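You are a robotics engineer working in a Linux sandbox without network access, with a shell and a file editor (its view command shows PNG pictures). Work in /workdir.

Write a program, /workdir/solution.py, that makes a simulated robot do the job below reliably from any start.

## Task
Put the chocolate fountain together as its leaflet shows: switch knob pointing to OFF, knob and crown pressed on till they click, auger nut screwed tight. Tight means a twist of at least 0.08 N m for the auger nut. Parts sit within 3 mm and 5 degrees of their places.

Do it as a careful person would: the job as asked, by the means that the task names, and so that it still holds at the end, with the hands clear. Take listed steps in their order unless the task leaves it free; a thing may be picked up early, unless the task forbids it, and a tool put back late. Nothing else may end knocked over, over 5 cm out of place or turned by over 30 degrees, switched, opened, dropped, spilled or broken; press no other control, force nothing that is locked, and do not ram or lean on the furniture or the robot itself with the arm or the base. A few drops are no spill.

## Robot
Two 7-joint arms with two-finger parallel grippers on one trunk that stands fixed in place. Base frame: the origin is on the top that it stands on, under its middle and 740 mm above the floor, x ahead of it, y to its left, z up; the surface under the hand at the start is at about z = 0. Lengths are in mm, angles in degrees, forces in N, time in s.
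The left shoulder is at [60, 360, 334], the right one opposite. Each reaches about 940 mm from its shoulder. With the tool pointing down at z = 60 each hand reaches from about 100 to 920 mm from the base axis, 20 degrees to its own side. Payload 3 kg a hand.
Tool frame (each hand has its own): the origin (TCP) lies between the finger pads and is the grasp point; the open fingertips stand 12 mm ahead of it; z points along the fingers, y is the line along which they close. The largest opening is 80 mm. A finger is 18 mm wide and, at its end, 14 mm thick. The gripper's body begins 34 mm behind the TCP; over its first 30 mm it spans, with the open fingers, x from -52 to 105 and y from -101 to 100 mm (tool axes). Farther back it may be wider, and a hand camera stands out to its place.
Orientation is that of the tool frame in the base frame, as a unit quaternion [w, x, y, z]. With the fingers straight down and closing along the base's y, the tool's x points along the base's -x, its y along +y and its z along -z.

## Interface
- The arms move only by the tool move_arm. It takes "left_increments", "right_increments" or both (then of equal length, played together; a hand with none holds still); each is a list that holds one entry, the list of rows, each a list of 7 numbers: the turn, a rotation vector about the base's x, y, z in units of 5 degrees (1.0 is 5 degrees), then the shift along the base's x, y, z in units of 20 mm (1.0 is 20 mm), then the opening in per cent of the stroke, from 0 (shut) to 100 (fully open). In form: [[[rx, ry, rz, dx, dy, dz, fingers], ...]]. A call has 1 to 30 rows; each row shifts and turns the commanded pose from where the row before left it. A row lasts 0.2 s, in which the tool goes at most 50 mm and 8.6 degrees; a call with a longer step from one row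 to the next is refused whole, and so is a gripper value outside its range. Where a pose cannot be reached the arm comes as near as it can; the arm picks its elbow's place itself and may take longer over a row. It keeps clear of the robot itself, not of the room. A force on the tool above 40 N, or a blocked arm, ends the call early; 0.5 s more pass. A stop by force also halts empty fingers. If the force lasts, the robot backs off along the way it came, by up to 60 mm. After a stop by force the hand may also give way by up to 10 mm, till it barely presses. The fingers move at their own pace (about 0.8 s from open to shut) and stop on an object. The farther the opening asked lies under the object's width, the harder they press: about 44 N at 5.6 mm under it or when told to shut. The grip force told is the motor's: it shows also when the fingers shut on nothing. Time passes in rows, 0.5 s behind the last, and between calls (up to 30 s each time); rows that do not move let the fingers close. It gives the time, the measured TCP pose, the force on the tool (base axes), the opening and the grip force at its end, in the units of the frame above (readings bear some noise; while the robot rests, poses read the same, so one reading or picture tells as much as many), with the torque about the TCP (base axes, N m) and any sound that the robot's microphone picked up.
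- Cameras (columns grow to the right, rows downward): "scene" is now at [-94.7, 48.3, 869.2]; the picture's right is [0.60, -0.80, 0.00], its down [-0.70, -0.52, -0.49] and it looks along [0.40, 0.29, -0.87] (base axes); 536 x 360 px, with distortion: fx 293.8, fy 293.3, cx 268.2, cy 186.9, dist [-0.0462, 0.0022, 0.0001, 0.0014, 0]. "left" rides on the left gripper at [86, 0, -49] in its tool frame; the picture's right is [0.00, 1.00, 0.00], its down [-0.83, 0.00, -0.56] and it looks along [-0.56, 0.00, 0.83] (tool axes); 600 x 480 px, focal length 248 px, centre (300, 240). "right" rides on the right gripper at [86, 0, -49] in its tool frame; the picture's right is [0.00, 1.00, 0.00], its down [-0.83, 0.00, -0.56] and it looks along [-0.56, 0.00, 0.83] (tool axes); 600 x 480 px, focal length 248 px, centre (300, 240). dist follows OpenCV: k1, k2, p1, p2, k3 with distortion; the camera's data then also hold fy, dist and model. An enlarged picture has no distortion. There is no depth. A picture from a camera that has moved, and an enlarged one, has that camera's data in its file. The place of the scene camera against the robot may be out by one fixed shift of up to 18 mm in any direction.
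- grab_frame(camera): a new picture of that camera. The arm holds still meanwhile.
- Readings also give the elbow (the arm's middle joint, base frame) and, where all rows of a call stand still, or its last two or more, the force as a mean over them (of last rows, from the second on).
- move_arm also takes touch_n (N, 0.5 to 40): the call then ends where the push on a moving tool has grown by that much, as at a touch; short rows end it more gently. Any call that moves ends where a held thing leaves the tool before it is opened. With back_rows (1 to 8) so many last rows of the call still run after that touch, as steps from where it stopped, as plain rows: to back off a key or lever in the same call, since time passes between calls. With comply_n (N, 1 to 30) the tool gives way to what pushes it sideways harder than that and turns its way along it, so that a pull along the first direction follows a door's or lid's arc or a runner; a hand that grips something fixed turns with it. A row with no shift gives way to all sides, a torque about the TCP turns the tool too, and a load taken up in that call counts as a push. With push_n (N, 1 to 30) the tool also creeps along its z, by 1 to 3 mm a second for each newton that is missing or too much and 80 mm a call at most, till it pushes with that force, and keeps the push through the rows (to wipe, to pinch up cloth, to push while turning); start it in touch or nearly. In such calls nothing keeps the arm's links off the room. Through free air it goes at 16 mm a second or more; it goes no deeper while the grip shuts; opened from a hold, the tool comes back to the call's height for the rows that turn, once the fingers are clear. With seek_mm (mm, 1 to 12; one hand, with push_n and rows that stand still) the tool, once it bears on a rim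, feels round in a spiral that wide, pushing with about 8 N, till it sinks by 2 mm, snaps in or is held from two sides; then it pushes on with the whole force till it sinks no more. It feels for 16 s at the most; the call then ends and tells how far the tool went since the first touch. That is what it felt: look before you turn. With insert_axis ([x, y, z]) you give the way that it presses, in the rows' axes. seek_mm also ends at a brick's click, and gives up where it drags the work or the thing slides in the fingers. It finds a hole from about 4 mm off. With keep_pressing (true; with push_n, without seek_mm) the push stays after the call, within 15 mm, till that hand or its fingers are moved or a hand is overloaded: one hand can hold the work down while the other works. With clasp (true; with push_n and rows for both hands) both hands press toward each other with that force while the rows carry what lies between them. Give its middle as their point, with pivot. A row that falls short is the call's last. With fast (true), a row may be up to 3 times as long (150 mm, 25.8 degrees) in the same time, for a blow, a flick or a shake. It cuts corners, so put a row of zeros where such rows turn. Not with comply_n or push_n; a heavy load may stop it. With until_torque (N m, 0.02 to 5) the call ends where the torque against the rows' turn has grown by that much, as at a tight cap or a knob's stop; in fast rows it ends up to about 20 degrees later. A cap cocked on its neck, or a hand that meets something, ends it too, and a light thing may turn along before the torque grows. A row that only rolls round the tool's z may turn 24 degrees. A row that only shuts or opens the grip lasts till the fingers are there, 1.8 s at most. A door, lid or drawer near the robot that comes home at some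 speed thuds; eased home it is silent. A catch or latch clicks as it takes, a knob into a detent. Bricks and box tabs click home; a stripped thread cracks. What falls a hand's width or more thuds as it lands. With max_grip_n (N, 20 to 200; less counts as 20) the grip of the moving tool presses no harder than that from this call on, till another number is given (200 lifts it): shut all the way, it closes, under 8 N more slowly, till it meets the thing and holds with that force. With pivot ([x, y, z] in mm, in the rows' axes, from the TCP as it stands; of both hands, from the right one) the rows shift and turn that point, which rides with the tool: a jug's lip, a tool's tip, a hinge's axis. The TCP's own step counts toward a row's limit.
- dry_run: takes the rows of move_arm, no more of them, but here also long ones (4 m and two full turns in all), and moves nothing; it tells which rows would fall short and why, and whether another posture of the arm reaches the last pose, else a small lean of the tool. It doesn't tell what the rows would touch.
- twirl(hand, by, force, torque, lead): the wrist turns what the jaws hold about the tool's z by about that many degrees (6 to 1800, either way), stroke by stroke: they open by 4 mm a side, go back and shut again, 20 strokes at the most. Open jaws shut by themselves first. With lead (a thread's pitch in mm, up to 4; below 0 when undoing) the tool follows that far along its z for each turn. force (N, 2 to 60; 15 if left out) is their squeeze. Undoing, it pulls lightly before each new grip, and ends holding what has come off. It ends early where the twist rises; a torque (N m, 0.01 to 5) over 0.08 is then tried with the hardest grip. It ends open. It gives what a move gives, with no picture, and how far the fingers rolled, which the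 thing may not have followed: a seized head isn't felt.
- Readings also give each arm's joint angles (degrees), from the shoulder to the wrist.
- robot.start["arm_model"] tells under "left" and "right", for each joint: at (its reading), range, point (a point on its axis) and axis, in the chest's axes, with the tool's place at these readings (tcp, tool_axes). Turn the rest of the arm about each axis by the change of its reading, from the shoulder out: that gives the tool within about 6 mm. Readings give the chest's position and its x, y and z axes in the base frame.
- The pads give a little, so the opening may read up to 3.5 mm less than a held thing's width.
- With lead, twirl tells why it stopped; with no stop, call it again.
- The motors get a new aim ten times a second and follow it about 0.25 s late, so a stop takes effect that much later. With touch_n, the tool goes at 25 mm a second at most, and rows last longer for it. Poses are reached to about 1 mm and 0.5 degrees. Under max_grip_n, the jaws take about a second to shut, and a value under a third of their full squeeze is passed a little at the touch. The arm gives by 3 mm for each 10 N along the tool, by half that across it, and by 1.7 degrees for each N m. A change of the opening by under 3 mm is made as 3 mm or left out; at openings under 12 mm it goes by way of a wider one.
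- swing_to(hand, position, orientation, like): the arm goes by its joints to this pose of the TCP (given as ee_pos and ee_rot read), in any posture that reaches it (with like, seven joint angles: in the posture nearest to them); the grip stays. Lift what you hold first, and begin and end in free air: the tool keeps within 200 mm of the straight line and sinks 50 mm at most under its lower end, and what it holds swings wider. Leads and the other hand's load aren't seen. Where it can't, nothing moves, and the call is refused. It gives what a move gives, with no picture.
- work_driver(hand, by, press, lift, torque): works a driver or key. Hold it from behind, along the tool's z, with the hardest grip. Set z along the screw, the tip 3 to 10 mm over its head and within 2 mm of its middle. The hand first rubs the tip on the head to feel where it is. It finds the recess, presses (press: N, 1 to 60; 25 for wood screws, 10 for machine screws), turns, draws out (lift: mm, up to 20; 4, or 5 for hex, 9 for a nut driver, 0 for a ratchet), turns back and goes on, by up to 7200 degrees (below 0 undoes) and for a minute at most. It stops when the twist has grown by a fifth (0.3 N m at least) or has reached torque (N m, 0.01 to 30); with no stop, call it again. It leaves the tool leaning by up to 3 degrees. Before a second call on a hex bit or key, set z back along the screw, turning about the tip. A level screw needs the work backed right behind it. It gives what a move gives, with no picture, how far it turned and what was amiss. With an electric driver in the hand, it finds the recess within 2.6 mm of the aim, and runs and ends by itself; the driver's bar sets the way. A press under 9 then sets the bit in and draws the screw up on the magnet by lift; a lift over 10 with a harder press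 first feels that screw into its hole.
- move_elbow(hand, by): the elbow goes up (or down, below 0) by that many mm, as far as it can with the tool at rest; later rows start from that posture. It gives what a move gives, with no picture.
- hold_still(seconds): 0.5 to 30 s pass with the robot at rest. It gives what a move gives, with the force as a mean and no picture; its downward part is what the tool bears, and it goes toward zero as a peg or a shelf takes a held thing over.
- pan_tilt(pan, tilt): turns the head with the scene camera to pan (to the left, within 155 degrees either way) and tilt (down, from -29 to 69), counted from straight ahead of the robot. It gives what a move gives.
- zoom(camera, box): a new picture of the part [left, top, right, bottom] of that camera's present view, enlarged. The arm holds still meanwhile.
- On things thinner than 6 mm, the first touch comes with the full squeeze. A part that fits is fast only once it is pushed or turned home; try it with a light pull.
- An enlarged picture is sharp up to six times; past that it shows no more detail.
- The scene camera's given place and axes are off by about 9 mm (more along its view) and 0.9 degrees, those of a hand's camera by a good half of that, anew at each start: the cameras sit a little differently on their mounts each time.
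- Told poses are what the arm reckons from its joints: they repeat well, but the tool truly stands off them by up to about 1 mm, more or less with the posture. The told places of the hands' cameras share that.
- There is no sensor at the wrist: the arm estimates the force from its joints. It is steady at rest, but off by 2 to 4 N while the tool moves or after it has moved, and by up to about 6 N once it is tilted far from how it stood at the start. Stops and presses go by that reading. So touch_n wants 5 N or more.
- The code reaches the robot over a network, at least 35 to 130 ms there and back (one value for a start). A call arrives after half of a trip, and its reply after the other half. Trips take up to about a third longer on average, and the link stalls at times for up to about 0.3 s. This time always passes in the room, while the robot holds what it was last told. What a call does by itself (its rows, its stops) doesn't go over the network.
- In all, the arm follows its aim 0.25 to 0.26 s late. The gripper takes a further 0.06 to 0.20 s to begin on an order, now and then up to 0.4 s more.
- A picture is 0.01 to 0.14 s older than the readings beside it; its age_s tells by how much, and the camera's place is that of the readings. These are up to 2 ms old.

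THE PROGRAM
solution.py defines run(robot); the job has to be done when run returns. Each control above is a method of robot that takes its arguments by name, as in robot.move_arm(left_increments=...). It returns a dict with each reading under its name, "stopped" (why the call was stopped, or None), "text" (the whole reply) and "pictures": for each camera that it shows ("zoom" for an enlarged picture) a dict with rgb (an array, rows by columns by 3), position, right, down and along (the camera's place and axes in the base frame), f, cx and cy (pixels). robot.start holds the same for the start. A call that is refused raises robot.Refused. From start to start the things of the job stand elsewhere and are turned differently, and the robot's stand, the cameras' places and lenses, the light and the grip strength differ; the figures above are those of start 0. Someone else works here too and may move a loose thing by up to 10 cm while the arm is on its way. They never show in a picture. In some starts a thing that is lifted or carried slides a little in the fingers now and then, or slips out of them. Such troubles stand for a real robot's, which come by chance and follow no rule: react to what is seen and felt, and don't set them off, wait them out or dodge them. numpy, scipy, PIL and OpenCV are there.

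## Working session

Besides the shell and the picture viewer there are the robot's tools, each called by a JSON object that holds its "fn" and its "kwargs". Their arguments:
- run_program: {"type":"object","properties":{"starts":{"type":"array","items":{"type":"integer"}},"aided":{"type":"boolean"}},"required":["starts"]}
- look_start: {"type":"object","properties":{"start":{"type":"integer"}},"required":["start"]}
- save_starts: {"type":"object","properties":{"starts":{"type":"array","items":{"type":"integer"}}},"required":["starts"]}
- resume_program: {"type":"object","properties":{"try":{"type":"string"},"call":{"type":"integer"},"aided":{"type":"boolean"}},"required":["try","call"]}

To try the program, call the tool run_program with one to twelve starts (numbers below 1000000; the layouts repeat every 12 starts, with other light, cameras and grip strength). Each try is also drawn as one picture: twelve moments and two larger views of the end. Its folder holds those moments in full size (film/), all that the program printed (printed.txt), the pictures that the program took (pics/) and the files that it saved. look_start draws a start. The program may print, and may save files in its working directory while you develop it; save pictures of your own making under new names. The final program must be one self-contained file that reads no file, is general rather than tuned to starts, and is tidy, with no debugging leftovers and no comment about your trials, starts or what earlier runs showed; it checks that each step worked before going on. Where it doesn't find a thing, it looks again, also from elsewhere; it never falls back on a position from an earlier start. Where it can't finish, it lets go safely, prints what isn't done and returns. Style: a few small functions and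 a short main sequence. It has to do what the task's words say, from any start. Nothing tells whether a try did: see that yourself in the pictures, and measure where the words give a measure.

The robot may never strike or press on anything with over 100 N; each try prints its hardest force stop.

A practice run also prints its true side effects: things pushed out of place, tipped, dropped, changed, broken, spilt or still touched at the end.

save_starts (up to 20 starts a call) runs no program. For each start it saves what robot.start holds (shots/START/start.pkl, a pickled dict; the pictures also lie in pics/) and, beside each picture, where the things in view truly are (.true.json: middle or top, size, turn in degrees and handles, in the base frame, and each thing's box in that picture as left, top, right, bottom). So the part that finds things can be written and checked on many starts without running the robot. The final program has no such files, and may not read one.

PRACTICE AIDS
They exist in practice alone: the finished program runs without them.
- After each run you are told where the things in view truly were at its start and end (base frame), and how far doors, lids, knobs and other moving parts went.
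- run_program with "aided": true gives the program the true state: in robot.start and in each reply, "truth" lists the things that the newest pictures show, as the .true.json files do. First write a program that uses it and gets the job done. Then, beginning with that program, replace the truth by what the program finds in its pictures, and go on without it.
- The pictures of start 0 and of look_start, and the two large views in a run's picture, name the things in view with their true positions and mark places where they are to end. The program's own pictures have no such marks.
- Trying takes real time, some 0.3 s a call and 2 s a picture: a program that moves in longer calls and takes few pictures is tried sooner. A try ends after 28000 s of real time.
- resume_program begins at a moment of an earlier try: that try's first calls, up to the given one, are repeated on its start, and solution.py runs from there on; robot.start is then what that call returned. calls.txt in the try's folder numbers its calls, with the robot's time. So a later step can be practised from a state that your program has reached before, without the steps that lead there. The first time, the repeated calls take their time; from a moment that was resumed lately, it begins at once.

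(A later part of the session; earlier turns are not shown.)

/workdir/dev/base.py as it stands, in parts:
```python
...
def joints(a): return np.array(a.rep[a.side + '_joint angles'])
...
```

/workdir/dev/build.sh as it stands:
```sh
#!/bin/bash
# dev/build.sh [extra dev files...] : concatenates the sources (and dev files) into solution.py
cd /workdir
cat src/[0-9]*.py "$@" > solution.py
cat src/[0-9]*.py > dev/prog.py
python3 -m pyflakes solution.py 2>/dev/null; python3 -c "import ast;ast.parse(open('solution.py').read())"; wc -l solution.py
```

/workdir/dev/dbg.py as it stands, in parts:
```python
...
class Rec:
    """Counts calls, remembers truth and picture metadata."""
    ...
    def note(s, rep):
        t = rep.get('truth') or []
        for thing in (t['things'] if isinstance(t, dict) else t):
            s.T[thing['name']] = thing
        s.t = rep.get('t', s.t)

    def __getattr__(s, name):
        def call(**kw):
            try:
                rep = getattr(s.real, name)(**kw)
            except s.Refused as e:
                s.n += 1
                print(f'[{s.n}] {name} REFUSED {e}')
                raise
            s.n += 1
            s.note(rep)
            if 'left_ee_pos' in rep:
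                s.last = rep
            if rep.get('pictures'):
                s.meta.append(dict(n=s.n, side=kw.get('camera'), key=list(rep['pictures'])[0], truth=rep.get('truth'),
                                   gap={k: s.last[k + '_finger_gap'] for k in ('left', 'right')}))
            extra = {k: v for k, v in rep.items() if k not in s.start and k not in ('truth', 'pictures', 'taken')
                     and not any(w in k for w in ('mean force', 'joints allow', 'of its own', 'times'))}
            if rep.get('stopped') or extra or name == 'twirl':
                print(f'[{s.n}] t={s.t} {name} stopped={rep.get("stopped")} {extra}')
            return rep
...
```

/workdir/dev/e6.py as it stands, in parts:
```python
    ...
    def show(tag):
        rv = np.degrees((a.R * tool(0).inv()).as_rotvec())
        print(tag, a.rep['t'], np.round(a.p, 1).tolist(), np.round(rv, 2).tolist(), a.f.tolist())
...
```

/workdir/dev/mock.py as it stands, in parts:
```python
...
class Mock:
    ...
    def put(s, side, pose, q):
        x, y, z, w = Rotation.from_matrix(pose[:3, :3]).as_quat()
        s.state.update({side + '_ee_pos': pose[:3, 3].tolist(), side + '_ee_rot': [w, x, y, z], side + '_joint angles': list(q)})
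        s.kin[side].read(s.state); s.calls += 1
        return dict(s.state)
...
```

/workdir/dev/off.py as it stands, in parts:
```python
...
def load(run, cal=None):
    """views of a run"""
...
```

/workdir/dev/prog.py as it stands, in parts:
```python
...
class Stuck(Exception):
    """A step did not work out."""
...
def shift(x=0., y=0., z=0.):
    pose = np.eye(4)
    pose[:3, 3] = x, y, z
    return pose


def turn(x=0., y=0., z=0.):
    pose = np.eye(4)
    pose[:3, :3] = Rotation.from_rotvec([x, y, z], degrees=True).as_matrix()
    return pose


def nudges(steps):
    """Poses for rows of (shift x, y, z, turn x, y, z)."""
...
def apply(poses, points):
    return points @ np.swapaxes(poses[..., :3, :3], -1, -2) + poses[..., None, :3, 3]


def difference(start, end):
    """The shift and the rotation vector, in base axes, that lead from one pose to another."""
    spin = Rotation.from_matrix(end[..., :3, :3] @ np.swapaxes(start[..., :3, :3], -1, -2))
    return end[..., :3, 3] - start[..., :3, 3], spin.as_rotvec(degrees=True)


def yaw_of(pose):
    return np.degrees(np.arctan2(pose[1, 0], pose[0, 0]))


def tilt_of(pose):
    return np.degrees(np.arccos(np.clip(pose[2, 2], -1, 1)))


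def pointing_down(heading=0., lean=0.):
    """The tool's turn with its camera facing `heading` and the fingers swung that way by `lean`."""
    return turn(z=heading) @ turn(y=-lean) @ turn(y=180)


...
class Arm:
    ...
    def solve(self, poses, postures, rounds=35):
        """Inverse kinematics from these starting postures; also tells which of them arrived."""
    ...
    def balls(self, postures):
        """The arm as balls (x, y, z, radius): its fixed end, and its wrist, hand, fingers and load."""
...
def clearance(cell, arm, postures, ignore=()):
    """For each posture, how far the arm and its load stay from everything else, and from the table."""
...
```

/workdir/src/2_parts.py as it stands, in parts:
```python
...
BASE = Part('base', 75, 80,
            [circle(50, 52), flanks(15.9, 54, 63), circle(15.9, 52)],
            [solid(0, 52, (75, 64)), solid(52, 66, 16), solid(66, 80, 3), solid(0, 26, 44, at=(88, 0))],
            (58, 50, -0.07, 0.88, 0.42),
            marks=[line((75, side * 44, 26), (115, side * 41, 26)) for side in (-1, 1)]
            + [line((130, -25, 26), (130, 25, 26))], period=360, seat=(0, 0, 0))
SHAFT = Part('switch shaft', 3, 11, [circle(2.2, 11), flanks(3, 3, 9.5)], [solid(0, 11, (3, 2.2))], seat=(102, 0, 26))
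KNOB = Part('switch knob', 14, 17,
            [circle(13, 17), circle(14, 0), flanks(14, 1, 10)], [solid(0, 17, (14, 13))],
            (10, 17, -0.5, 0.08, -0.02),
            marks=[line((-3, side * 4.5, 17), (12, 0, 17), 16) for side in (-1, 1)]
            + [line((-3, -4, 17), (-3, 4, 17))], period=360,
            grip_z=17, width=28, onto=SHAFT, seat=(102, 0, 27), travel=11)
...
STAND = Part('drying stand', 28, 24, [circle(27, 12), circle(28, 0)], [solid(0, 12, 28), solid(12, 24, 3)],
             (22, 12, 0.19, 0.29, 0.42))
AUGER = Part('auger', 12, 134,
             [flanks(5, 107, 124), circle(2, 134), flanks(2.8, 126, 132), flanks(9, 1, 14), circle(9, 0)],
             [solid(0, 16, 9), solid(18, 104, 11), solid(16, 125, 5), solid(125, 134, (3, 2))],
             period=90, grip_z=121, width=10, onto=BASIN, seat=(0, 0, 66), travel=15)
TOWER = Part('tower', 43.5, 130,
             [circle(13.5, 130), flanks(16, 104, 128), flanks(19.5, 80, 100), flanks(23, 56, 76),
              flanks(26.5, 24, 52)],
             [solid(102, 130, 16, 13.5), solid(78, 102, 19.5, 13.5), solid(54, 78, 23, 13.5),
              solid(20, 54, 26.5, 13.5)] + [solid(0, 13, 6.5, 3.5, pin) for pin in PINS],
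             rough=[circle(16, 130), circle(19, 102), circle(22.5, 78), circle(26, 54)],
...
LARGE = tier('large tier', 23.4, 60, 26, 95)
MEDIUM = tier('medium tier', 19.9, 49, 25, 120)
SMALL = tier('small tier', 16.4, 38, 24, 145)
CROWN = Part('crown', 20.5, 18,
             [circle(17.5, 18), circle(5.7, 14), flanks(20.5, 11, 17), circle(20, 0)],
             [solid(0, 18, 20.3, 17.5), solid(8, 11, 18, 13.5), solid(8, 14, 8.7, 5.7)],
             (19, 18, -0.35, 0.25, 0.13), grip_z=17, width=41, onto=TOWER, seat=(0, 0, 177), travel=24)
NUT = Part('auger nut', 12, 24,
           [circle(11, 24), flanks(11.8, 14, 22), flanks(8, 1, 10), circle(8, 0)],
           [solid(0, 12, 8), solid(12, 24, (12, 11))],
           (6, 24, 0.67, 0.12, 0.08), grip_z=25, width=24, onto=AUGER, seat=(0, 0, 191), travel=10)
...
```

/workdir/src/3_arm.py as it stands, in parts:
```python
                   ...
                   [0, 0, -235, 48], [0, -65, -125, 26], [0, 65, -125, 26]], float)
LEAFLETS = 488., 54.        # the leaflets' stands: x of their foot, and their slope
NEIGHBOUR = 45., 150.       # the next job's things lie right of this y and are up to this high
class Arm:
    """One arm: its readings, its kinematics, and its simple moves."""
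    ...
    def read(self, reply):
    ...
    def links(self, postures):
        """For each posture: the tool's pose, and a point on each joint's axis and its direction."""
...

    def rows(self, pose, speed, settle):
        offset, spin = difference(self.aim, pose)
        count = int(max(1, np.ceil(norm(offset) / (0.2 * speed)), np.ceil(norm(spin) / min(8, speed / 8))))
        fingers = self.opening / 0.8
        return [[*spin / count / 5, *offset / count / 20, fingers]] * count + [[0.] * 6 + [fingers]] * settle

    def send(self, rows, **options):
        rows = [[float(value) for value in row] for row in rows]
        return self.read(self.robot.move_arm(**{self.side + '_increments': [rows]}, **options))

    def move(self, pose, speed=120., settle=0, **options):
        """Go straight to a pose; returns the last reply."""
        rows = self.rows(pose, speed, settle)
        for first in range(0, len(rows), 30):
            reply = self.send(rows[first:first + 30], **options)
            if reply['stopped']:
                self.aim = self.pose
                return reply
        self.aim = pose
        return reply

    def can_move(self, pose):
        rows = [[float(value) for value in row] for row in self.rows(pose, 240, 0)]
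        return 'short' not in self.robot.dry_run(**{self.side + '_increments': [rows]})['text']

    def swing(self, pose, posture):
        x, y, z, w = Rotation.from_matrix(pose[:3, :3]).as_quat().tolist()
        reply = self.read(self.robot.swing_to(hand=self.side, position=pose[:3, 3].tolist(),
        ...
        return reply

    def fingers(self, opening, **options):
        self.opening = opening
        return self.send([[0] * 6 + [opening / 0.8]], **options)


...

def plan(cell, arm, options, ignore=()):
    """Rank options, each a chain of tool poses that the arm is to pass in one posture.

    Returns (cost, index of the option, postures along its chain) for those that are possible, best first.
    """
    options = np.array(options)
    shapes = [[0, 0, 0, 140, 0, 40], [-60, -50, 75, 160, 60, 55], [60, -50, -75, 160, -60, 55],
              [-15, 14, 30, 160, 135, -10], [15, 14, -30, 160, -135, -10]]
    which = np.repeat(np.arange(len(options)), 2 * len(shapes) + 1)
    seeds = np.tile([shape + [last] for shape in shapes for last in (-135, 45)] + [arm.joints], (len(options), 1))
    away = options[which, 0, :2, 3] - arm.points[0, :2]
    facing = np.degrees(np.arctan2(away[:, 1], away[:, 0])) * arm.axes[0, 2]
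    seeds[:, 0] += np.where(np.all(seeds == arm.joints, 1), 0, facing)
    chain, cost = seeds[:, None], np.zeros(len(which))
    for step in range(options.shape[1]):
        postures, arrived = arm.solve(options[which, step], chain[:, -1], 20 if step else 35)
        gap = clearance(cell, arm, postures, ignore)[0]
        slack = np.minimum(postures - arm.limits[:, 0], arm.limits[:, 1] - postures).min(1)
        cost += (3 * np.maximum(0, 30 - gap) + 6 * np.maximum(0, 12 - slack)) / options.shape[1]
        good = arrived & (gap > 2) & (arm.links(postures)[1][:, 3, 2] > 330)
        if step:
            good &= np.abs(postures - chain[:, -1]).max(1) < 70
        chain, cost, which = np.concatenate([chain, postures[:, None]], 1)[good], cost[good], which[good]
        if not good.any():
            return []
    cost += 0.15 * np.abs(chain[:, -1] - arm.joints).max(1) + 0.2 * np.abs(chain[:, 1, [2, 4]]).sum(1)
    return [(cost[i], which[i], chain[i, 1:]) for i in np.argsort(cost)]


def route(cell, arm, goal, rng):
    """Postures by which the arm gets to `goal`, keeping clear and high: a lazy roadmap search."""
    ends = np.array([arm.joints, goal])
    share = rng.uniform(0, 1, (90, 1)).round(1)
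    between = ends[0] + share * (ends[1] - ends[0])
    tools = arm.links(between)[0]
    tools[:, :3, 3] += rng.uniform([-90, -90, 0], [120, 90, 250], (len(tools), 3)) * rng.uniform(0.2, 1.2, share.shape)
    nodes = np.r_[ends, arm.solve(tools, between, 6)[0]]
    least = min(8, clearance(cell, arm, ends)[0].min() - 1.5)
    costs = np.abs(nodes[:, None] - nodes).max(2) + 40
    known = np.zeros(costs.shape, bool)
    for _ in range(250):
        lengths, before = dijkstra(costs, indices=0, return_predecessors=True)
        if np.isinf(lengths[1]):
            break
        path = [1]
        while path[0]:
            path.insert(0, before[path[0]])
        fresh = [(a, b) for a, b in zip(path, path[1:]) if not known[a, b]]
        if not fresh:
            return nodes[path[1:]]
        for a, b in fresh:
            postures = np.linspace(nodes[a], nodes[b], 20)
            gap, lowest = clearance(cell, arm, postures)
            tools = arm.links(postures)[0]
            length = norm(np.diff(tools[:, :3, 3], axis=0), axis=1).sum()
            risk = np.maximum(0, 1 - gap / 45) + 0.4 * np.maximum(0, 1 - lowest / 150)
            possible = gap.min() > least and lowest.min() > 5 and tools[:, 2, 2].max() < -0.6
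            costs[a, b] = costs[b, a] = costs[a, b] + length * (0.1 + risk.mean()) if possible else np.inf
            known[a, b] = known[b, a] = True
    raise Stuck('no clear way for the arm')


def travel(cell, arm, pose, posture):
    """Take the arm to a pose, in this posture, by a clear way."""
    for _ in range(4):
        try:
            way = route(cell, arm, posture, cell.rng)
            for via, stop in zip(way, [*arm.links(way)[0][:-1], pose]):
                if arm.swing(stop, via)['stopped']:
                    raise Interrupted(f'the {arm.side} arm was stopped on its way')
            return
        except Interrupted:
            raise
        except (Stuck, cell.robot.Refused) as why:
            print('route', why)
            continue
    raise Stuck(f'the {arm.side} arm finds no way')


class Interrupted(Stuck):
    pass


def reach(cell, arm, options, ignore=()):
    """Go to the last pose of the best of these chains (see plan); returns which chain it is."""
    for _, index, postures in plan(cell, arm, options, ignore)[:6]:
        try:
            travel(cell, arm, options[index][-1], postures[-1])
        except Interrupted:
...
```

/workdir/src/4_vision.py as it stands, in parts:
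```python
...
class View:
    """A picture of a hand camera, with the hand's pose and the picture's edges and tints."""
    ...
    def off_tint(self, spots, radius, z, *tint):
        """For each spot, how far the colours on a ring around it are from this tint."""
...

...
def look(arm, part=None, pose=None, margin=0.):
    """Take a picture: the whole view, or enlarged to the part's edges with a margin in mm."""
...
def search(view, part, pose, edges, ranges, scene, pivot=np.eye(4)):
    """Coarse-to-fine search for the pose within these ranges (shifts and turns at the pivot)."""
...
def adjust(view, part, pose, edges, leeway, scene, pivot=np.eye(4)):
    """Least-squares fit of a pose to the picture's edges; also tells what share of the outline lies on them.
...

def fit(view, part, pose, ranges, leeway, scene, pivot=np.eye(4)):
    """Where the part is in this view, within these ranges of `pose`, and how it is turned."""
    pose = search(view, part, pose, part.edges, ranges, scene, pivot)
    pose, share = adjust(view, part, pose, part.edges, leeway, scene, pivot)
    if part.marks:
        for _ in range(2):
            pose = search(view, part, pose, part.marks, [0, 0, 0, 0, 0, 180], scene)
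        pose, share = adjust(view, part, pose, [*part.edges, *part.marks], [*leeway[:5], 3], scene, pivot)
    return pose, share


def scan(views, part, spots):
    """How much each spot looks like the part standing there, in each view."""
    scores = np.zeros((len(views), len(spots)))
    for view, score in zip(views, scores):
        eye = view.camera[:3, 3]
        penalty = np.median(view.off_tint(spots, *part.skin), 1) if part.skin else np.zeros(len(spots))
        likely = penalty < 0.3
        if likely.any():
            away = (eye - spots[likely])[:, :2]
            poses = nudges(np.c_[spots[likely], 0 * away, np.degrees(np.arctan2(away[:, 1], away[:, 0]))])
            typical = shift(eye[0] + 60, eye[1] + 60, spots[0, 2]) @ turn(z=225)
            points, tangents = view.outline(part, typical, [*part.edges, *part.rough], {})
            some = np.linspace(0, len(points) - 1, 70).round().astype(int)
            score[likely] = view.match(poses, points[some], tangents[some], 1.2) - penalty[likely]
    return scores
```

```bash
cd /workdir && python3 - <<'E'
s=open('src/4_vision.py').read()
i=s.index('def fit('); j=s.index('def scan(')
s=s[:i]+'''def fit(view, part, pose, ranges, leeway, scene, pivot=np.eye(4)):
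    """Where the part is in this view, within these ranges of `pose`; the last range is for its own turn."""
    pose = search(view, part, pose, part.edges, [*ranges[:5], 0], scene, pivot)
    pose, share = adjust(view, part, pose, part.edges, [*leeway[:5], 0], scene, pivot)
    if part.marks and ranges[5]:
        for _ in range(2):
            pose = search(view, part, pose, part.marks, [0, 0, 0, 0, 0, ranges[5]], scene)
        pose, share = adjust(view, part, pose, [*part.edges, *part.marks], [*leeway[:5], 3], scene, pivot)
    return pose, share


'''+s[j:]
open('src/4_vision.py','w').write(s)

s=open('src/3_arm.py').read()
s=s.replace("def plan(cell, arm, options, ignore=()):","def plan(cell, arm, options, ignore=(), bias=0.):")
s=s.replace("chain, cost = seeds[:, None], np.zeros(len(which))","chain, cost = seeds[:, None], np.broadcast_to(bias, len(options))[which].astype(float)")
s=s.replace("good = arrived & (gap > 2) &","good = arrived & (gap > 2) & np.isfinite(cost) &")
s=s.replace("def route(cell, arm, goal, rng):","def route(cell, arm, goal, direct):")
s=s.replace("share = rng.uniform","share = cell.rng.uniform").replace("+= rng.uniform([-90, -90, 0], [120, 90, 250], (len(tools), 3)) * rng.uniform(0.2, 1.2, share.shape)","+= cell.rng.uniform([-90, -90, 0], [120, 90, 250], (90, 3)) * cell.rng.uniform(0.2, 1.2, (90, 1))")
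s=s.replace("    known = np.zeros(costs.shape, bool)\n","    known = np.zeros(costs.shape, bool)\n    if not direct:\n        costs[0, 1] = np.inf\n")
s=s.replace("    raise Stuck('no clear way for the arm')\n","    return []\n")
i=s.index('def travel(')
s=s[:i]+'''def travel(cell, arm, pose, posture):
    """Take the arm to a pose, in this posture, by a clear way; tells whether it got there."""
    for direct in (True, False, False):
        way = route(cell, arm, posture, direct)
        try:
            for via, stop in zip(way, [*arm.links(way)[0][:-1], pose] if len(way) else []):
                if arm.swing(stop, via)['stopped']:
                    raise Stuck(f'the {arm.side} arm was stopped on its way')
        except cell.robot.Refused:
            continue
        if len(way):
            arm.move(pose, settle=1)
            return True
    return False


def reach(cell, arm, options, ignore=(), bias=0.):
    """Go to the last pose of the best of these chains (see plan); returns which chain it is."""
    tried = []
    for _, index, postures in plan(cell, arm, options, ignore, bias):
        if len(tried) < 6 and all(np.abs(postures[-1] - other).max() > 15 for other in tried):
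            tried.append(postures[-1])
            if travel(cell, arm, options[index][-1], postures[-1]) and arm.can_move(options[index][-2::-1]):
                return index
    raise Stuck(f'the {arm.side} arm cannot reach the place')
'''
s=s.replace('''    def rows(self, pose, speed, settle):
        offset, spin = difference(self.aim, pose)
        count = int(max(1, np.ceil(norm(offset) / (0.2 * speed)), np.ceil(norm(spin) / min(8, speed / 8))))
        fingers = self.opening / 0.8
        return [[*spin / count / 5, *offset / count / 20, fingers]] * count + [[0.] * 6 + [fingers]] * settle
''','''    def rows(self, start, end, speed):
        offset, spin = difference(start, end)
        count = int(max(1, np.ceil(norm(offset) / (0.2 * speed)), np.ceil(norm(spin) / min(8, speed / 8))))
        return [[*(spin / count / 5).tolist(), *(offset / count / 20).tolist(), self.opening / 0.8]] * count
''')
s=s.replace('''        rows = [[float(value) for value in row] for row in rows]
        return self.read(''','''        return self.read(''')
s=s.replace("        rows = self.rows(pose, speed, settle)\n","        rows = self.rows(self.aim, pose, speed) + self.rows(pose, pose, speed) * settle\n")
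s=s.replace('''    def can_move(self, pose):
        rows = [[float(value) for value in row] for row in self.rows(pose, 240, 0)]
        return 'short' not in''','''    def can_move(self, poses):
        rows = [row for start, end in zip([self.aim, *poses], poses) for row in self.rows(start, end, 200)]
        return not rows or 'short' not in''')
s=s.replace("return self.send([[0] * 6 + [opening / 0.8]], **options)","return self.move(self.aim, **options)")
s=s.replace("self.opening = opening\n","self.opening = float(opening)\n")
open('src/3_arm.py','w').write(s)
E
cat > src/5_job.py <<'E'


# ---------------------------------------------------------------- finding the parts

PARKING = {'left': shift(-120, 800, 400) @ pointing_down(112), 'right': shift(400, -260, 400) @ pointing_down(0)}
LOOKOUTS = [shift(325, y, 325) @ pointing_down(0, -20) for y in (270, 480, 720)]
SPOTS = np.array(list(product(np.arange(-20, 490, 4.), np.arange(50, 1000, 4.), [0.])))


class Cell:
    """The robot, where the parts are known to be, and which of them are mounted."""

    def __init__(self, robot):
        self.robot, self.rng = robot, np.random.default_rng(0)
        self.left, self.right = Arm(robot, 'left'), Arm(robot, 'right')
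        self.where, self.mounted, self.views = {}, [BASE, SHAFT], []

    def room(self):
        """For each of the SPOTS, how far it is from the known parts."""
        return np.min([np.full(len(SPOTS), np.inf)]
                      + [norm(SPOTS[:, :2] - apply(pose, np.array([[x, y, 0]]))[:, :2], axis=1) - outer
                         for part, pose in self.where.items() for x, y, _, _, outer, *_ in part.solids], 0)

    def seat(self, part):
        return self.where[part.onto] @ shift(*np.subtract(part.seat, part.onto.seat))

    def scene(self, arm):
        """Everything that may hide an edge from this arm's camera."""
        return {**self.where, arm.part: arm.pose @ arm.held} if arm.part else self.where


def park(cell, arm):
    reach(cell, arm, [[PARKING[arm.side]]])


def locate(cell, part, z=0.):
    """Find a part in the survey pictures; None if they do not show it."""
    spots = SPOTS[cell.room() > 0.6 * part.radius] + [0, 0, z]
    scores = scan(cell.views, part, spots)
    merit = [0.3, 0.7] @ np.sort(scores, 0)[-2:]
    best = merit.argmax()
    if merit[best] < 0.25:
        return None
    return fit(cell.views[scores[:, best].argmax()], part, shift(*spots[best]), [4, 4, 0, 0, 0, 180],
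               [2, 2, 0, 0, 0], cell.where)[0]


def survey(cell, wanted):
    """Look over the table, from other places too if the fountain or the wanted part does not show."""
    arm, known = cell.left, cell.where
    for spread in (0, 1, 1):
        cell.views, cell.where = [], known
        for pose in sorted(LOOKOUTS, key=lambda pose: pose[1, 3] * np.sign(480 - arm.pose[1, 3])):
            aside = shift(*spread * cell.rng.uniform([0, -70, 0], [60, 70, 70]))
            reach(cell, arm, [[aside @ pose @ turn(z=spread * cell.rng.uniform(-25, 25))]])
            cell.views.append(look(arm))
        cell.where = {}
        if BASIN not in cell.mounted:
            base = locate(cell, BASE)
            found = {} if base is None else {part: base @ shift(*part.seat) for part in cell.mounted}
        else:
            basin = locate(cell, BASIN, BASIN.seat[2])
            found = {} if basin is None else {part: shift(*(basin - known[BASIN])[:2, 3]) @ known[part]
                                              for part in cell.mounted}
        cell.where = found
        for part in (BASIN, LARGE, MEDIUM, SMALL, TOWER, STAND, CROWN, NUT, KNOB):
            if part not in cell.mounted and (pose := locate(cell, part)) is not None:
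                cell.where[part] = pose
        if AUGER not in cell.mounted and STAND in cell.where:
            cell.where[AUGER] = cell.where[STAND] @ shift(z=12)
        if BASE in cell.where and wanted in cell.where:
            return
    cell.where = known
    raise Stuck(f'the {wanted.name if BASE in found else "base"} is not to be seen')


def examine(cell, arm, part, ranges, leeway=(2, 2, 1, 0, 0)):
    """Measure a part's pose in an enlarged picture."""
    view = look(arm, part, cell.where[part], max(ranges[:3]) + 2)
    pose, share = fit(view, part, cell.where[part], ranges, leeway, cell.scene(arm))
    if share < 0.6:
        raise Stuck(f'the {part.name} is not where it was expected')
    cell.where[part] = pose
    return view


def calibrate(cell, arm, part):
    """Find how the camera truly sits on the hand: seen from all sides, the part must come out at one place."""
    above, sightings = cell.where[part] @ shift(z=part.height), []
    for height, headings in ((30, (-90, 90)), (150, (90, -90))):
        for heading in headings:
            tool = shift(*above[:3, 3]) @ shift(z=height) @ pointing_down(heading)
            reach(cell, arm, [[tool @ turn(z=angle)] for angle in (0, -30, 30)], bias=[0, 50, 50])
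            view = examine(cell, arm, part, [25, 25, 20, 0, 0, 0], (9, 9, 9, 0, 0))
            sightings.append((view.told, (inv(view.camera) @ cell.where[part])[:, 3]))

    def scatter(values):
        places = [(told @ nudges(values[:6]) @ local)[:3] - [*values[6:], 0] for told, local in sightings]
        return np.r_[np.ravel(places), values[:3] / 60, values[3:6] / 3]

    result = least_squares(scatter, [0] * 6 + [*above[:2, 3]])
    if np.abs(result.fun).max() > 2:
        raise Stuck(f'the {part.name} moved while the {arm.side} camera was being calibrated')
    arm.correction = nudges(result.x[:6])
    cell.where[part][:3, 3] = *result.x[6:], 0


# ---------------------------------------------------------------- handling

def grips(part, leans):
    """The tool poses, in the part's frame, by which it may be gripped."""
    return [shift(z=part.grip_z) @ pointing_down(heading, lean)
            for heading in range(0, 360, 60 if part is BASIN else 30) for lean in leans]


def lift(part):
    """The shift that takes the fingertips from a grip to well above the part."""
    return shift(z=part.height - part.grip_z + 37)


def approaches(part, pose, holds):
    return [[pose @ grip, lift(part) @ pose @ grip] for grip in holds]


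def lowest(cell, part, held):
    """The tool's pose with the part on its seat, or as near to it as the auger's tip lets the palm come."""
    tool = cell.seat(part) @ inv(held)
    if AUGER in cell.mounted:
        tool[2, 3] = max(tool[2, 3], cell.where[AUGER][2, 3] + AUGER.height + 2 - PALM)
    return tool


def feeds(cell, part, held):
    """For each way that the part fits: the tool on the seat, above it, and drawn aside to see it."""
    chains = []
    for angle in np.arange(0, 360, part.period or 30):
        above = shift(z=part.travel + 12) @ cell.seat(part) @ turn(z=angle) @ inv(held)
        chains.append([shift(z=4) @ lowest(cell, part, held @ turn(z=-angle)), above, above @ shift(-part.radius - 12)])
    return chains


def beneath(cell, part):
    return [other for other in cell.mounted if other.seat[:2] == part.seat[:2]]


def pick(cell, arm, part, leans=(0,), to_mount=False):
    """Look closely at a part, grip it and lift it."""
    holds, bias = grips(part, leans), 0.
    if to_mount and part is KNOB:
        plans = [plan(cell, arm, feeds(cell, part, inv(grip)), beneath(cell, part)) for grip in holds]
        bias = [options[0][0] if options else np.inf for options in plans]
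    arm.fingers(min(80, part.width + 12 if part is BASIN else part.width + 24))
    for _ in range(2 if part.period else 1):
        grip = holds[reach(cell, arm, approaches(part, cell.where[part], holds), [part], bias)]
        examine(cell, arm, part, [10, 10, 0, 0, 0, 180])
    tool = cell.where[part] @ grip
    arm.move(lift(part) @ tool)
    if arm.move(tool, 25, touch_n=7)['stopped']:
        raise Stuck(f'the fingers met something beside the {part.name}')
    arm.fingers(0)
    if abs(arm.gap - part.width + 1) > 3.5:
        raise Stuck(f'the fingers did not close on the {part.name}')
    arm.part, arm.held = part, inv(grip)
    del cell.where[part]
    arm.move(lift(part) @ tool, 40)
    check_hold(cell, arm)


def check_hold(cell, arm):
    """Measure how the part sits in the fingers."""
    part = arm.part
    if arm.gap < part.width - 4.5:
        arm.part = None
        raise Stuck(f'the {part.name} slipped out of the fingers')
    view = look(arm, part, arm.pose @ arm.held, 8)
    pose, share = fit(view, part, view.tool @ arm.held, [4, 0, 6, 0, 7, 8], [2, 1, 2, 1, 3], {}, inv(arm.held))
    if share < 0.6:
        raise Stuck(f'the {part.name} is not in the fingers as it was gripped')
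    arm.held = inv(view.tool) @ pose


def release(cell, arm):
    """Open the fingers and draw them up."""
    part, arm.part = arm.part, None
    cell.where[part] = arm.pose @ arm.held
    arm.fingers(part.width + 12)
    arm.move(lift(part) @ arm.aim, 50, settle=2)


def set_down(cell, arm):
    """Stand the held part on a bare piece of the table where the left hand can take it from above."""
    part = arm.part
    bare = np.min([view.off_tint(SPOTS, part.radius + 12, 0, 0, 0, 0).max(1) for view in cell.views], 0) < 0.3
    merit = bare * np.minimum(cell.room() - part.radius, 60) - 0.15 * norm(SPOTS - [380, 280, 0], axis=1)
    merit[norm(SPOTS[:, :2] - cell.left.points[0, :2], axis=1) < 310] = -np.inf
    spot = shift(*SPOTS[merit.argmax()])
    turns = [spot @ turn(z=angle) for angle in range(0, 360, 30)]
    chains = [[shift(z=4) @ pose @ inv(arm.held), lift(part) @ pose @ inv(arm.held)] for pose in turns]
    pose = turns[reach(cell, arm, chains)]
    check_hold(cell, arm)
    arm.move(shift(z=8) @ pose @ inv(arm.held), 40)
    arm.move(shift(z=-2) @ pose @ inv(arm.held), 8, touch_n=6)
    release(cell, arm)
    cell.where[part] = pose


def fetch(cell, part):
    """Get a part into the left hand, upright; one that stands too near that arm's foot is first moved out."""
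    def possible(arm, leans):
        return plan(cell, arm, approaches(part, cell.where[part], grips(part, leans)), [part])

    if not possible(cell.left, (0,)):
        if cell.where[part][1, 3] < cell.left.points[0, 1]:
            park(cell, cell.left)
            arm, leans = cell.right, (0, -20)
        else:
            arm, leans = cell.left, (-25, -42)
        pick(cell, arm, part, leans)
        set_down(cell, arm)
        if arm is cell.right:
            park(cell, arm)
    pick(cell, cell.left, part, to_mount=True)


# ---------------------------------------------------------------- mounting

def feed(cell, arm):
    """Line the held part up with its seat and lower it there; returns how far it stays above it."""
    part = arm.part
    chains = feeds(cell, part, arm.held)
    index = reach(cell, arm, chains, beneath(cell, part))
    examine(cell, arm, part.onto, [6, 6, 0, 0, 0, 15 * (part.onto is BASIN)])
    angle = index * (part.period or 30)
    arm.move(feeds(cell, part, arm.held)[index][1], 60, settle=1)
    check_hold(cell, arm)
    goal = lowest(cell, part, arm.held @ turn(z=-angle))
    above = shift(z=part.travel + 3) @ cell.seat(part) @ turn(z=angle) @ inv(arm.held)
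    arm.move(above, 30, settle=1)
    reply = arm.move(shift(z=-1.5) @ goal, 8, touch_n=10)
    return arm.pose[2, 3] - goal[2, 3], goal, reply
E
sed -i 's/^LEAFLETS = /PALM = 34.                  # how far the palm lies behind the TCP\nLEAFLETS = /' src/3_arm.py
cat >> dev/dbg.py <<'E'


REC = None
_fit = fit
FITS = []


def fit(view, part, pose, ranges, leeway, scene, pivot=np.eye(4)):
    t0 = time.time()
    out, share = _fit(view, part, pose, ranges, leeway, scene, pivot)
    d, r = difference(pose, out)
    FITS.append(dict(k=len(REC.meta) - 1, part=part.name, pose=pose, out=out, ranges=ranges, leeway=leeway, pivot=pivot,
                     scene={p.name: v for p, v in scene.items()}, camera=view.camera, tool=view.tool, share=share))
    if view.focal > 249 or pivot[2, 2] < 0:
        inhand = pivot[2, 2] < 0
        h = inv(view.tool) @ out
        print(f'[{REC.n}] t={REC.t} fit#{len(FITS) - 1} {part.name}{" HELD" if inhand else ""} at {out[:3, 3]} yaw {yaw_of(out):.1f} tilt {tilt_of(out):.1f} '
              f'moved {d} {r} share {share:.2f} ({time.time() - t0:.1f}s)')
    return out, share


_reach = reach


def reach(cell, arm, options, ignore=(), bias=0.):
    t0 = time.time()
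    i = _reach(cell, arm, options, ignore, bias)
    if len(options[0]) > 1:
        print(f'[{REC.n}] t={REC.t} reach {arm.side} {arm.pose[:3, 3].round()} q {arm.joints.round()} ({time.time() - t0:.1f}s)')
    return i


BY_NAME = {p.name: p for p in list(globals().values()) if isinstance(p, Part)}


def checkpoint(cell, tag):
    arms = {a.side: {k: (v.name if isinstance(v, Part) else v) for k, v in vars(a).items() if k != 'robot'} for a in (cell.left, cell.right)}
    start = {k: v for k, v in REC.start.items() if k != 'truth'}
    state = dict(arms=arms, where={p.name: v for p, v in cell.where.items()}, mounted=[p.name for p in cell.mounted],
                 views=[vars(v) for v in cell.views], start=start, T=REC.T, n=REC.n)
    pickle.dump(state, open(f'ck_{tag}.pkl', 'wb'))
    print(f'=== checkpoint {tag} after call {REC.n} t={REC.t}')


def begin(robot, path=None):
    global REC
    REC = Rec(robot)
    if path is None:
        return Cell(REC)
    state = pickle.load(open(path, 'rb'))
    REC.start, REC.T, REC.n = state['start'], state['T'], state['n']
    cell = Cell(REC)
    for a in (cell.left, cell.right):
        vars(a).update(state['arms'][a.side])
        a.part = BY_NAME.get(a.part)
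    cell.where = {BY_NAME[k]: v for k, v in state['where'].items()}
    cell.mounted = [BY_NAME[k] for k in state['mounted']]
    for v in state['views']:
        view = View.__new__(View)
        vars(view).update(v)
        cell.views.append(view)
    return cell


def finish(cell):
    print('t', REC.t, 'calls', REC.n)
    pickle.dump(dict(meta=REC.meta, fits=FITS, mount={a.side: a.mount for a in (cell.left, cell.right)},
                     cal={a.side: a.correction for a in (cell.left, cell.right)}), open('meta.pkl', 'wb'))
E
python3 - <<'E'
s=open('/workdir/dev/dbg.py').read()
s=s.replace("""                s.n += 1
                print(f'[{s.n}] {name} REFUSED {e}')""","""                s.n += 1
                print(f'[{s.n}] {name} REFUSED {e}', np.round(kw.get('position', [])), np.round(kw.get('like', [])))""")
s=s.replace("            s.note(rep)\n            if 'left","            s.note(rep)\n            if name == 'dry_run' and 'short' in rep['text']:\n                print(rep['text'][:400])\n            if 'left")
s=s.replace("if rep.get('stopped') or extra or name == 'twirl':","if name != 'dry_run' and (rep.get('stopped') or extra or name == 'twirl'):")
open('/workdir/dev/dbg.py','w').write(s)
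E
cat > dev/x2.py <<'E'


def run(robot):
    cell = begin(robot)
    try:
        park(cell, cell.right)
        survey(cell, BASE)
        calibrate(cell, cell.left, BASE)
        print('cal', cell.left.correction[:3, 3])
        survey(cell, SMALL)
        park(cell, cell.left)
        calibrate(cell, cell.right, SMALL)
        print('cal', cell.right.correction[:3, 3])
        checkpoint(cell, 'cal')
        fetch(cell, KNOB)
        checkpoint(cell, 'knob_held')
        arm = cell.left
        short, goal, reply = feed(cell, arm)
        print('short', short, arm.force, reply['text'])
        checkpoint(cell, 'knob_fed')
    except Exception:
        traceback.print_exc()
    finish(cell)
E
dev/build.sh dev/dbg.py dev/x2.py; grep -n "dry_run\|zoom" runs/006_start2/calls.txt | head -3; wc -l runs/010_start20/calls.txt
```

```text
988 solution.py
5:5 10.7 s zoom
8:8 15.0 s zoom
11:11 16.9 s zoom
28 runs/010_start20/calls.txt
```

{"fn": "run_program", "kwargs": {"starts": [0], "aided": true}}

```text
start 0: the program ran to its end; ended at 99 s after 55 calls; force stops 0; side effects: none; picture: runs/011_start0/film.png
truly, at the start (base frame, mm): fountain base middle [334.0, 467.0, 40.0], turned -92.0 degrees; steel basin middle [385.0, 690.0, 22.0], turned -65.0 degrees; auger middle [199.0, 650.0, 79.0], turned -86.0 degrees; tower middle [236.0, 808.0, 65.0], turned -31.0 degrees; large tier middle [400.0, 310.0, 13.0], turned -90.0 degrees; medium tier middle [217.0, 311.0, 13.0], turned -100.0 degrees; small tier middle [310.0, 195.0, 12.0], turned -90.0 degrees; switch knob middle [110.0, 253.0, 9.0], turned -20.0 degrees; crown middle [402.0, 175.0, 9.0], turned -70.0 degrees; auger nut middle [175.0, 554.0, 12.0], turned -99.0 degrees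; pump leaflet middle [589.0, 140.0, 133.0], turned -90.0 degrees; thumb nut middle [309.0, -76.0, 123.0], turned -90.0 degrees; thumb nut middle [265.0, 1.0, 123.0], turned -90.0 degrees; clamp ring middle [265.0, -39.0, 116.0], turned -90.0 degrees; pump housing middle [265.0, -67.0, 97.0], turned -90.0 degrees; thumb nut middle [221.0, -76.0, 123.0], turned -90.0 degrees
truly, at the end (base frame, mm): fountain base middle [334.0, 467.0, 40.0], turned -92.0 degrees; steel basin middle [385.0, 690.0, 22.0], turned -65.0 degrees; auger middle [199.0, 650.0, 79.0], turned -86.0 degrees; tower middle [236.0, 808.0, 65.0], turned -31.0 degrees; large tier middle [400.0, 310.0, 13.0], turned -90.0 degrees; medium tier middle [217.0, 311.0, 13.0], turned -100.0 degrees; small tier middle [310.0, 195.0, 12.0], turned -90.0 degrees; switch knob middle [110.0, 253.0, 9.0], turned -20.0 degrees; crown middle [402.0, 175.0, 9.0], turned -70.0 degrees; auger nut middle [175.0, 554.0, 12.0], turned -99.0 degrees; scrap tray middle [255.0, 100.0, 11.0], turned -90.0 degrees; thumb nut middle [265.0, 1.0, 123.0], turned -90.0 degrees; clamp ring middle [265.0, -39.0, 116.0], turned -90.0 degrees; pump housing middle [265.0, -67.0, 97.0], turned -90.0 degrees; thumb nut middle [309.0, -76.0, 123.0], turned -90.0 degrees; thumb nut middle [221.0, -76.0, 123.0], turned -90.0 degrees
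[12] swing_to REFUSED it found no way there; nothing moved [368. 460. 110.] [ 54. -60. -91. 162. -81.  61. -57.]
[14] swing_to REFUSED it found no way there; nothing moved [368. 460. 110.] [ 54. -60. -91. 162. -81.  61. -57.]
[16] swing_to REFUSED it found no way there; nothing moved [368. 460. 110.] [ 54. -60. -91. 162. -81.  61. -57.]
[19] t=29.3 fit#10 base at [357.24 460.3   -0.11] yaw 178.0 tilt 0.0 moved [-10.61   0.15  -0.11] [0. 0. 0.] share 1.00 (0.3s)
[22] t=37.4 fit#11 base at [367.65 470.44  -0.43] yaw 178.0 tilt 0.0 moved [10.41 10.13 -0.32] [0. 0. 0.] share 1.00 (0.2s)
[25] t=41.9 fit#12 base at [367.48 470.98  -0.18] yaw 178.0 tilt 0.0 moved [-0.17  0.54  0.25] [0. 0. 0.] share 1.00 (0.2s)
[28] t=47.2 fit#13 base at [357.78 459.57   0.01] yaw 178.0 tilt 0.0 moved [ -9.7  -11.41   0.19] [0. 0. 0.] share 1.00 (0.3s)
cal [ 5.6  -3.19 -2.94]
[43] t=80.5 fit#24 small tier at [311.19 195.45   7.02] yaw 0.0 tilt 0.0 moved [1.65 1.02 7.02] [0. 0. 0.] share 0.90 (0.2s)
[46] t=86.9 fit#25 small tier at [310.63 193.38   7.04] yaw 0.0 tilt 0.0 moved [-0.56 -2.07  0.02] [0. 0. 0.] share 0.87 (0.2s)
[49] t=89.6 fit#26 small tier at [310.88 192.98   6.52] yaw 0.0 tilt 0.0 moved [ 0.25 -0.4  -0.52] [0. 0. 0.] share 0.97 (0.3s)
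[52] t=95.8 fit#27 small tier at [311.47 195.21   6.45] yaw 0.0 tilt 0.0 moved [ 0.58  2.23 -0.07] [0. 0. 0.] share 0.99 (0.3s)
cal [-0.26 -3.03  6.18]
=== checkpoint cal after call 52 t=95.8
Traceback (most recent call last):
  File "solution.py", line 980, in run
    fetch(cell, KNOB)
    ~~~~~^^^^^^^^^^^^
  File "solution.py", line 824, in fetch
    pick(cell, arm, part, leans)
    ~~~~^^^^^^^^^^^^^^^^^^^^^^^^
  File "solution.py", line 760, in pick
    grip = holds[reach(cell, arm, approaches(part, cell.where[part], holds), [part], bias)]
                 ~~~~~^^^^^^^^^^^^^^^^^^^^^^^^^^^^^^^^^^^^^^^^^^^^^^^^^^^^^^^^^^^^^^^^^^^^
  File "solution.py", line 924, in reach
    i = _reach(cell, arm, options, ignore, bias)
  File "solution.py", line 424, in reach
    raise Stuck(f'the {arm.side} arm cannot reach the place')
<run_path>.Stuck: the right arm cannot reach the place
t 99.3 calls 55
```

```bash
cd /workdir && python3 - <<'E'
s=open('/workdir/dev/dbg.py').read()
s=s.replace("""                s.n += 1
                print(f'[{s.n}] {name} REFUSED""","""                print(f'[{s.n}] {name} REFUSED""").replace("            s.n += 1\n            s.note(rep)","            s.n += name != 'dry_run'\n            s.note(rep)")
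open('/workdir/dev/dbg.py','w').write(s)
E
cat >> dev/mock.py <<'E'
BY = {p.name: p for p in vars(P).values() if isinstance(p, P.Part)}
def restore(path, k=0):
    st = pickle.load(open(path, 'rb')); r = Mock(k); r.start = st['start']; r.state = dict(r.start)
    r.kin = {side: P.Arm(r, side) for side in ('left', 'right')}
    c = P.Cell(r)
    for a in (c.left, c.right):
        vars(a).update(st['arms'][a.side]); a.part = BY.get(a.part); r.put(a.side, a.pose, a.joints)
    c.where = {BY[k]: v for k, v in st['where'].items()}; c.mounted = [BY[k] for k in st['mounted']]
    for v in st['views']:
        view = P.View.__new__(P.View); vars(view).update(v); c.views.append(view)
    return r, c
def why(cell, arm, q, ignore=()):
    upper, lower = arm.balls(q[None]); out = {}
    other = cell.left if arm is cell.right else cell.right
    oth = np.concatenate(other.balls(other.joints[None]), 1)[0]
    def mn(a, b):
        d = np.linalg.norm(a[:, None, :3] - b[None, :, :3], axis=2) - a[:, None, 3] - b[None, :, 3]
        i, j = np.unravel_index(d.argmin(), d.shape); return round(d.min()), int(i), int(j)
    return dict(all=round(P.clearance(cell, arm, q[None], ignore)[0][0]), other=mn(lower[0], oth), other_up=mn(upper[0, 8:], oth), own=mn(lower[0, 4:], upper[0, :8]))
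E
cat > dev/t6.py <<'E'
from mock import *
from prog import *
r,c=restore('/workdir/runs/011_start0/ck_cal.pkl')
for cost,i,q in plan(c,c.left,[[shift(368,460,110)@pointing_down(-90)]]): print(round(cost),q,why(c,c.left,q[0]))
print(c.left.limits.T, c.left.joints)
ch=approaches(KNOB,c.where[KNOB],grips(KNOB,(0,-20)))
print(c.where[KNOB][:3,3], plan(c,c.right,ch,[KNOB]))
for chain in ch:
    q,ok=c.right.solve(np.array([chain[0]]*2),np.array([[-80,30,0,100,0,50,-90.],[-80,30,0,100,0,50,90.]]),50)
    if ok.any(): print(round(yaw_of(chain[0])),round(180-tilt_of(chain[0])),q[ok][0],why(c,c.right,q[ok][0],[KNOB]))
print(c.left.balls(c.left.joints[None])[0][0])
E
cd dev; python3 t6.py
```

```text
61 [[ 53.7 -60.  -91.  162.4 -81.1  61.3 -56.5]] {'all': 40, 'other': (119, 19, 29), 'other_up': (258, 0, 34), 'own': (47, 0, 7)}
64 [[ -18.8   -7.5    0.9  169.8    0.4   17.6 -108.3]] {'all': 40, 'other': (58, 4, 29), 'other_up': (178, 0, 33), 'own': (128, 0, 6)}
65 [[ -10.    -7.5   -9.2  169.8   -3.9   17.7 -105.3]] {'all': 40, 'other': (61, 4, 29), 'other_up': (180, 0, 33), 'own': (121, 1, 7)}
71 [[ 50.6 -27.5 -83.8 165.1 -59.   32.5 -67.9]] {'all': 40, 'other': (114, 4, 29), 'other_up': (225, 0, 33), 'own': (45, 0, 7)}
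116 [[  20.4   19.2  -45.9  139.5 -151.8  -29.9   41.2]] {'all': 40, 'other': (119, 19, 29), 'other_up': (127, 2, 33), 'own': (156, 18, 7)}
116 [[  20.8   19.3  -46.4  139.5 -151.4  -30.    40.8]] {'all': 40, 'other': (119, 19, 29), 'other_up': (127, 2, 33), 'own': (155, 18, 7)}
116 [[-56.8  19.3  46.4 139.5 151.4 -30.  103.2]] {'all': 40, 'other': (118, 5, 29), 'other_up': (170, 0, 33), 'own': (162, 3, 2)}
117 [[-45.6  16.8  32.8 138.4 161.  -28.7  92.8]] {'all': 40, 'other': (119, 19, 29), 'other_up': (164, 0, 33), 'own': (162, 3, 2)}
[[-164.  -99. -164.    6. -164.  -33. -209.]
 [ 164.   99.  164.  174.  164.  179.  119.]] [-106.8  -15.    -5.   124.9   -1.4   70.1    0.8]
[109.2 253.    0. ] []
100 20 [-68.9 -43.7 159.3 113.8  75.9  15.2 105.6] {'all': -69, 'other': (-24, 17, 4), 'other_up': (322, 2, 9), 'own': (350, 0, 2)}
130 0 [-61.  -48.5 146.2 107.6  43.2  37.5 108.3] {'all': -59, 'other': (-46, 17, 4), 'other_up': (323, 2, 9), 'own': (376, 0, 7)}
130 20 [-53.1 -52.4 136.2 111.4  87.   42.4  74.7] {'all': -60, 'other': (-24, 17, 4), 'other_up': (333, 2, 9), 'own': (339, 0, 7)}
160 0 [-56.6 -51.1 141.2 107.   49.   40.2  75.3] {'all': -55, 'other': (-9, 15, 4), 'other_up': (327, 2, 9), 'own': (372, 0, 7)}
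160 20 [-46.9 -64.5 122.  106.4  89.1  65.9  50.9] {'all': -42, 'other': (4, 17, 4), 'other_up': (329, 2, 7), 'own': (351, 0, 7)}
-170 0 [-42.3 -65.3 122.9 104.9  70.   54.3  36.7] {'all': -44, 'other': (-44, 15, 4), 'other_up': (340, 2, 7), 'own': (360, 0, 7)}
-140 0 [-41.5 -66.4 121.8 104.8  71.3  55.3   6.3] {'all': -44, 'other': (-44, 15, 4), 'other_up': (340, 2, 7), 'own': (359, 0, 7)}
-140 20 [ 40.8  62.5  48.7  95.  -36.   59.2  61. ] {'all': -57, 'other': (-57, 15, 4), 'other_up': (359, 3, 8), 'own': (422, 1, 7)}
-110 0 [-46.3 -60.1 128.5 105.5  63.6  49.2 -21.2] {'all': -29, 'other': (-8, 15, 4), 'other_up': (338, 2, 7), 'own': (363, 0, 7)}
-80 0 [-39.2 -70.3 118.2 104.5  75.5  59.  -54.7] {'all': -17, 'other': (-3, 16, 4), 'other_up': (342, 2, 7), 'own': (358, 0, 7)}
-50 0 [-45.  -61.6 126.8 105.3  65.6  50.7 -81.9] {'all': -23, 'other': (-3, 16, 4), 'other_up': (339, 2, 7), 'own': (362, 0, 7)}
-20 0 [ -39.3  -70.1  118.3  104.5   75.3   58.8 -114.7] {'all': -17, 'other': (-9, 7, 4), 'other_up': (342, 2, 7), 'own': (358, 0, 7)}
[[ 60.  359.9 333.9  60. ]
 [ 60.  359.9 263.9  60. ]
 [ 60.  359.9 193.9  58. ]
 [ 60.  359.9 128.9  60. ]
 [ 60.  359.9  78.9  66. ]
 [ 60.  359.9  33.9  72. ]
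 [128.9 380.7 333.9  60. ]
 [ -8.9 339.1 333.9  60. ]
 [ 57.8 358.4 448.2  66. ]
 [ 55.7 356.8 562.5  66. ]
 [100.3 373.9 661.6  60. ]
 [  7.4 337.1 659.3  60. ]]
```

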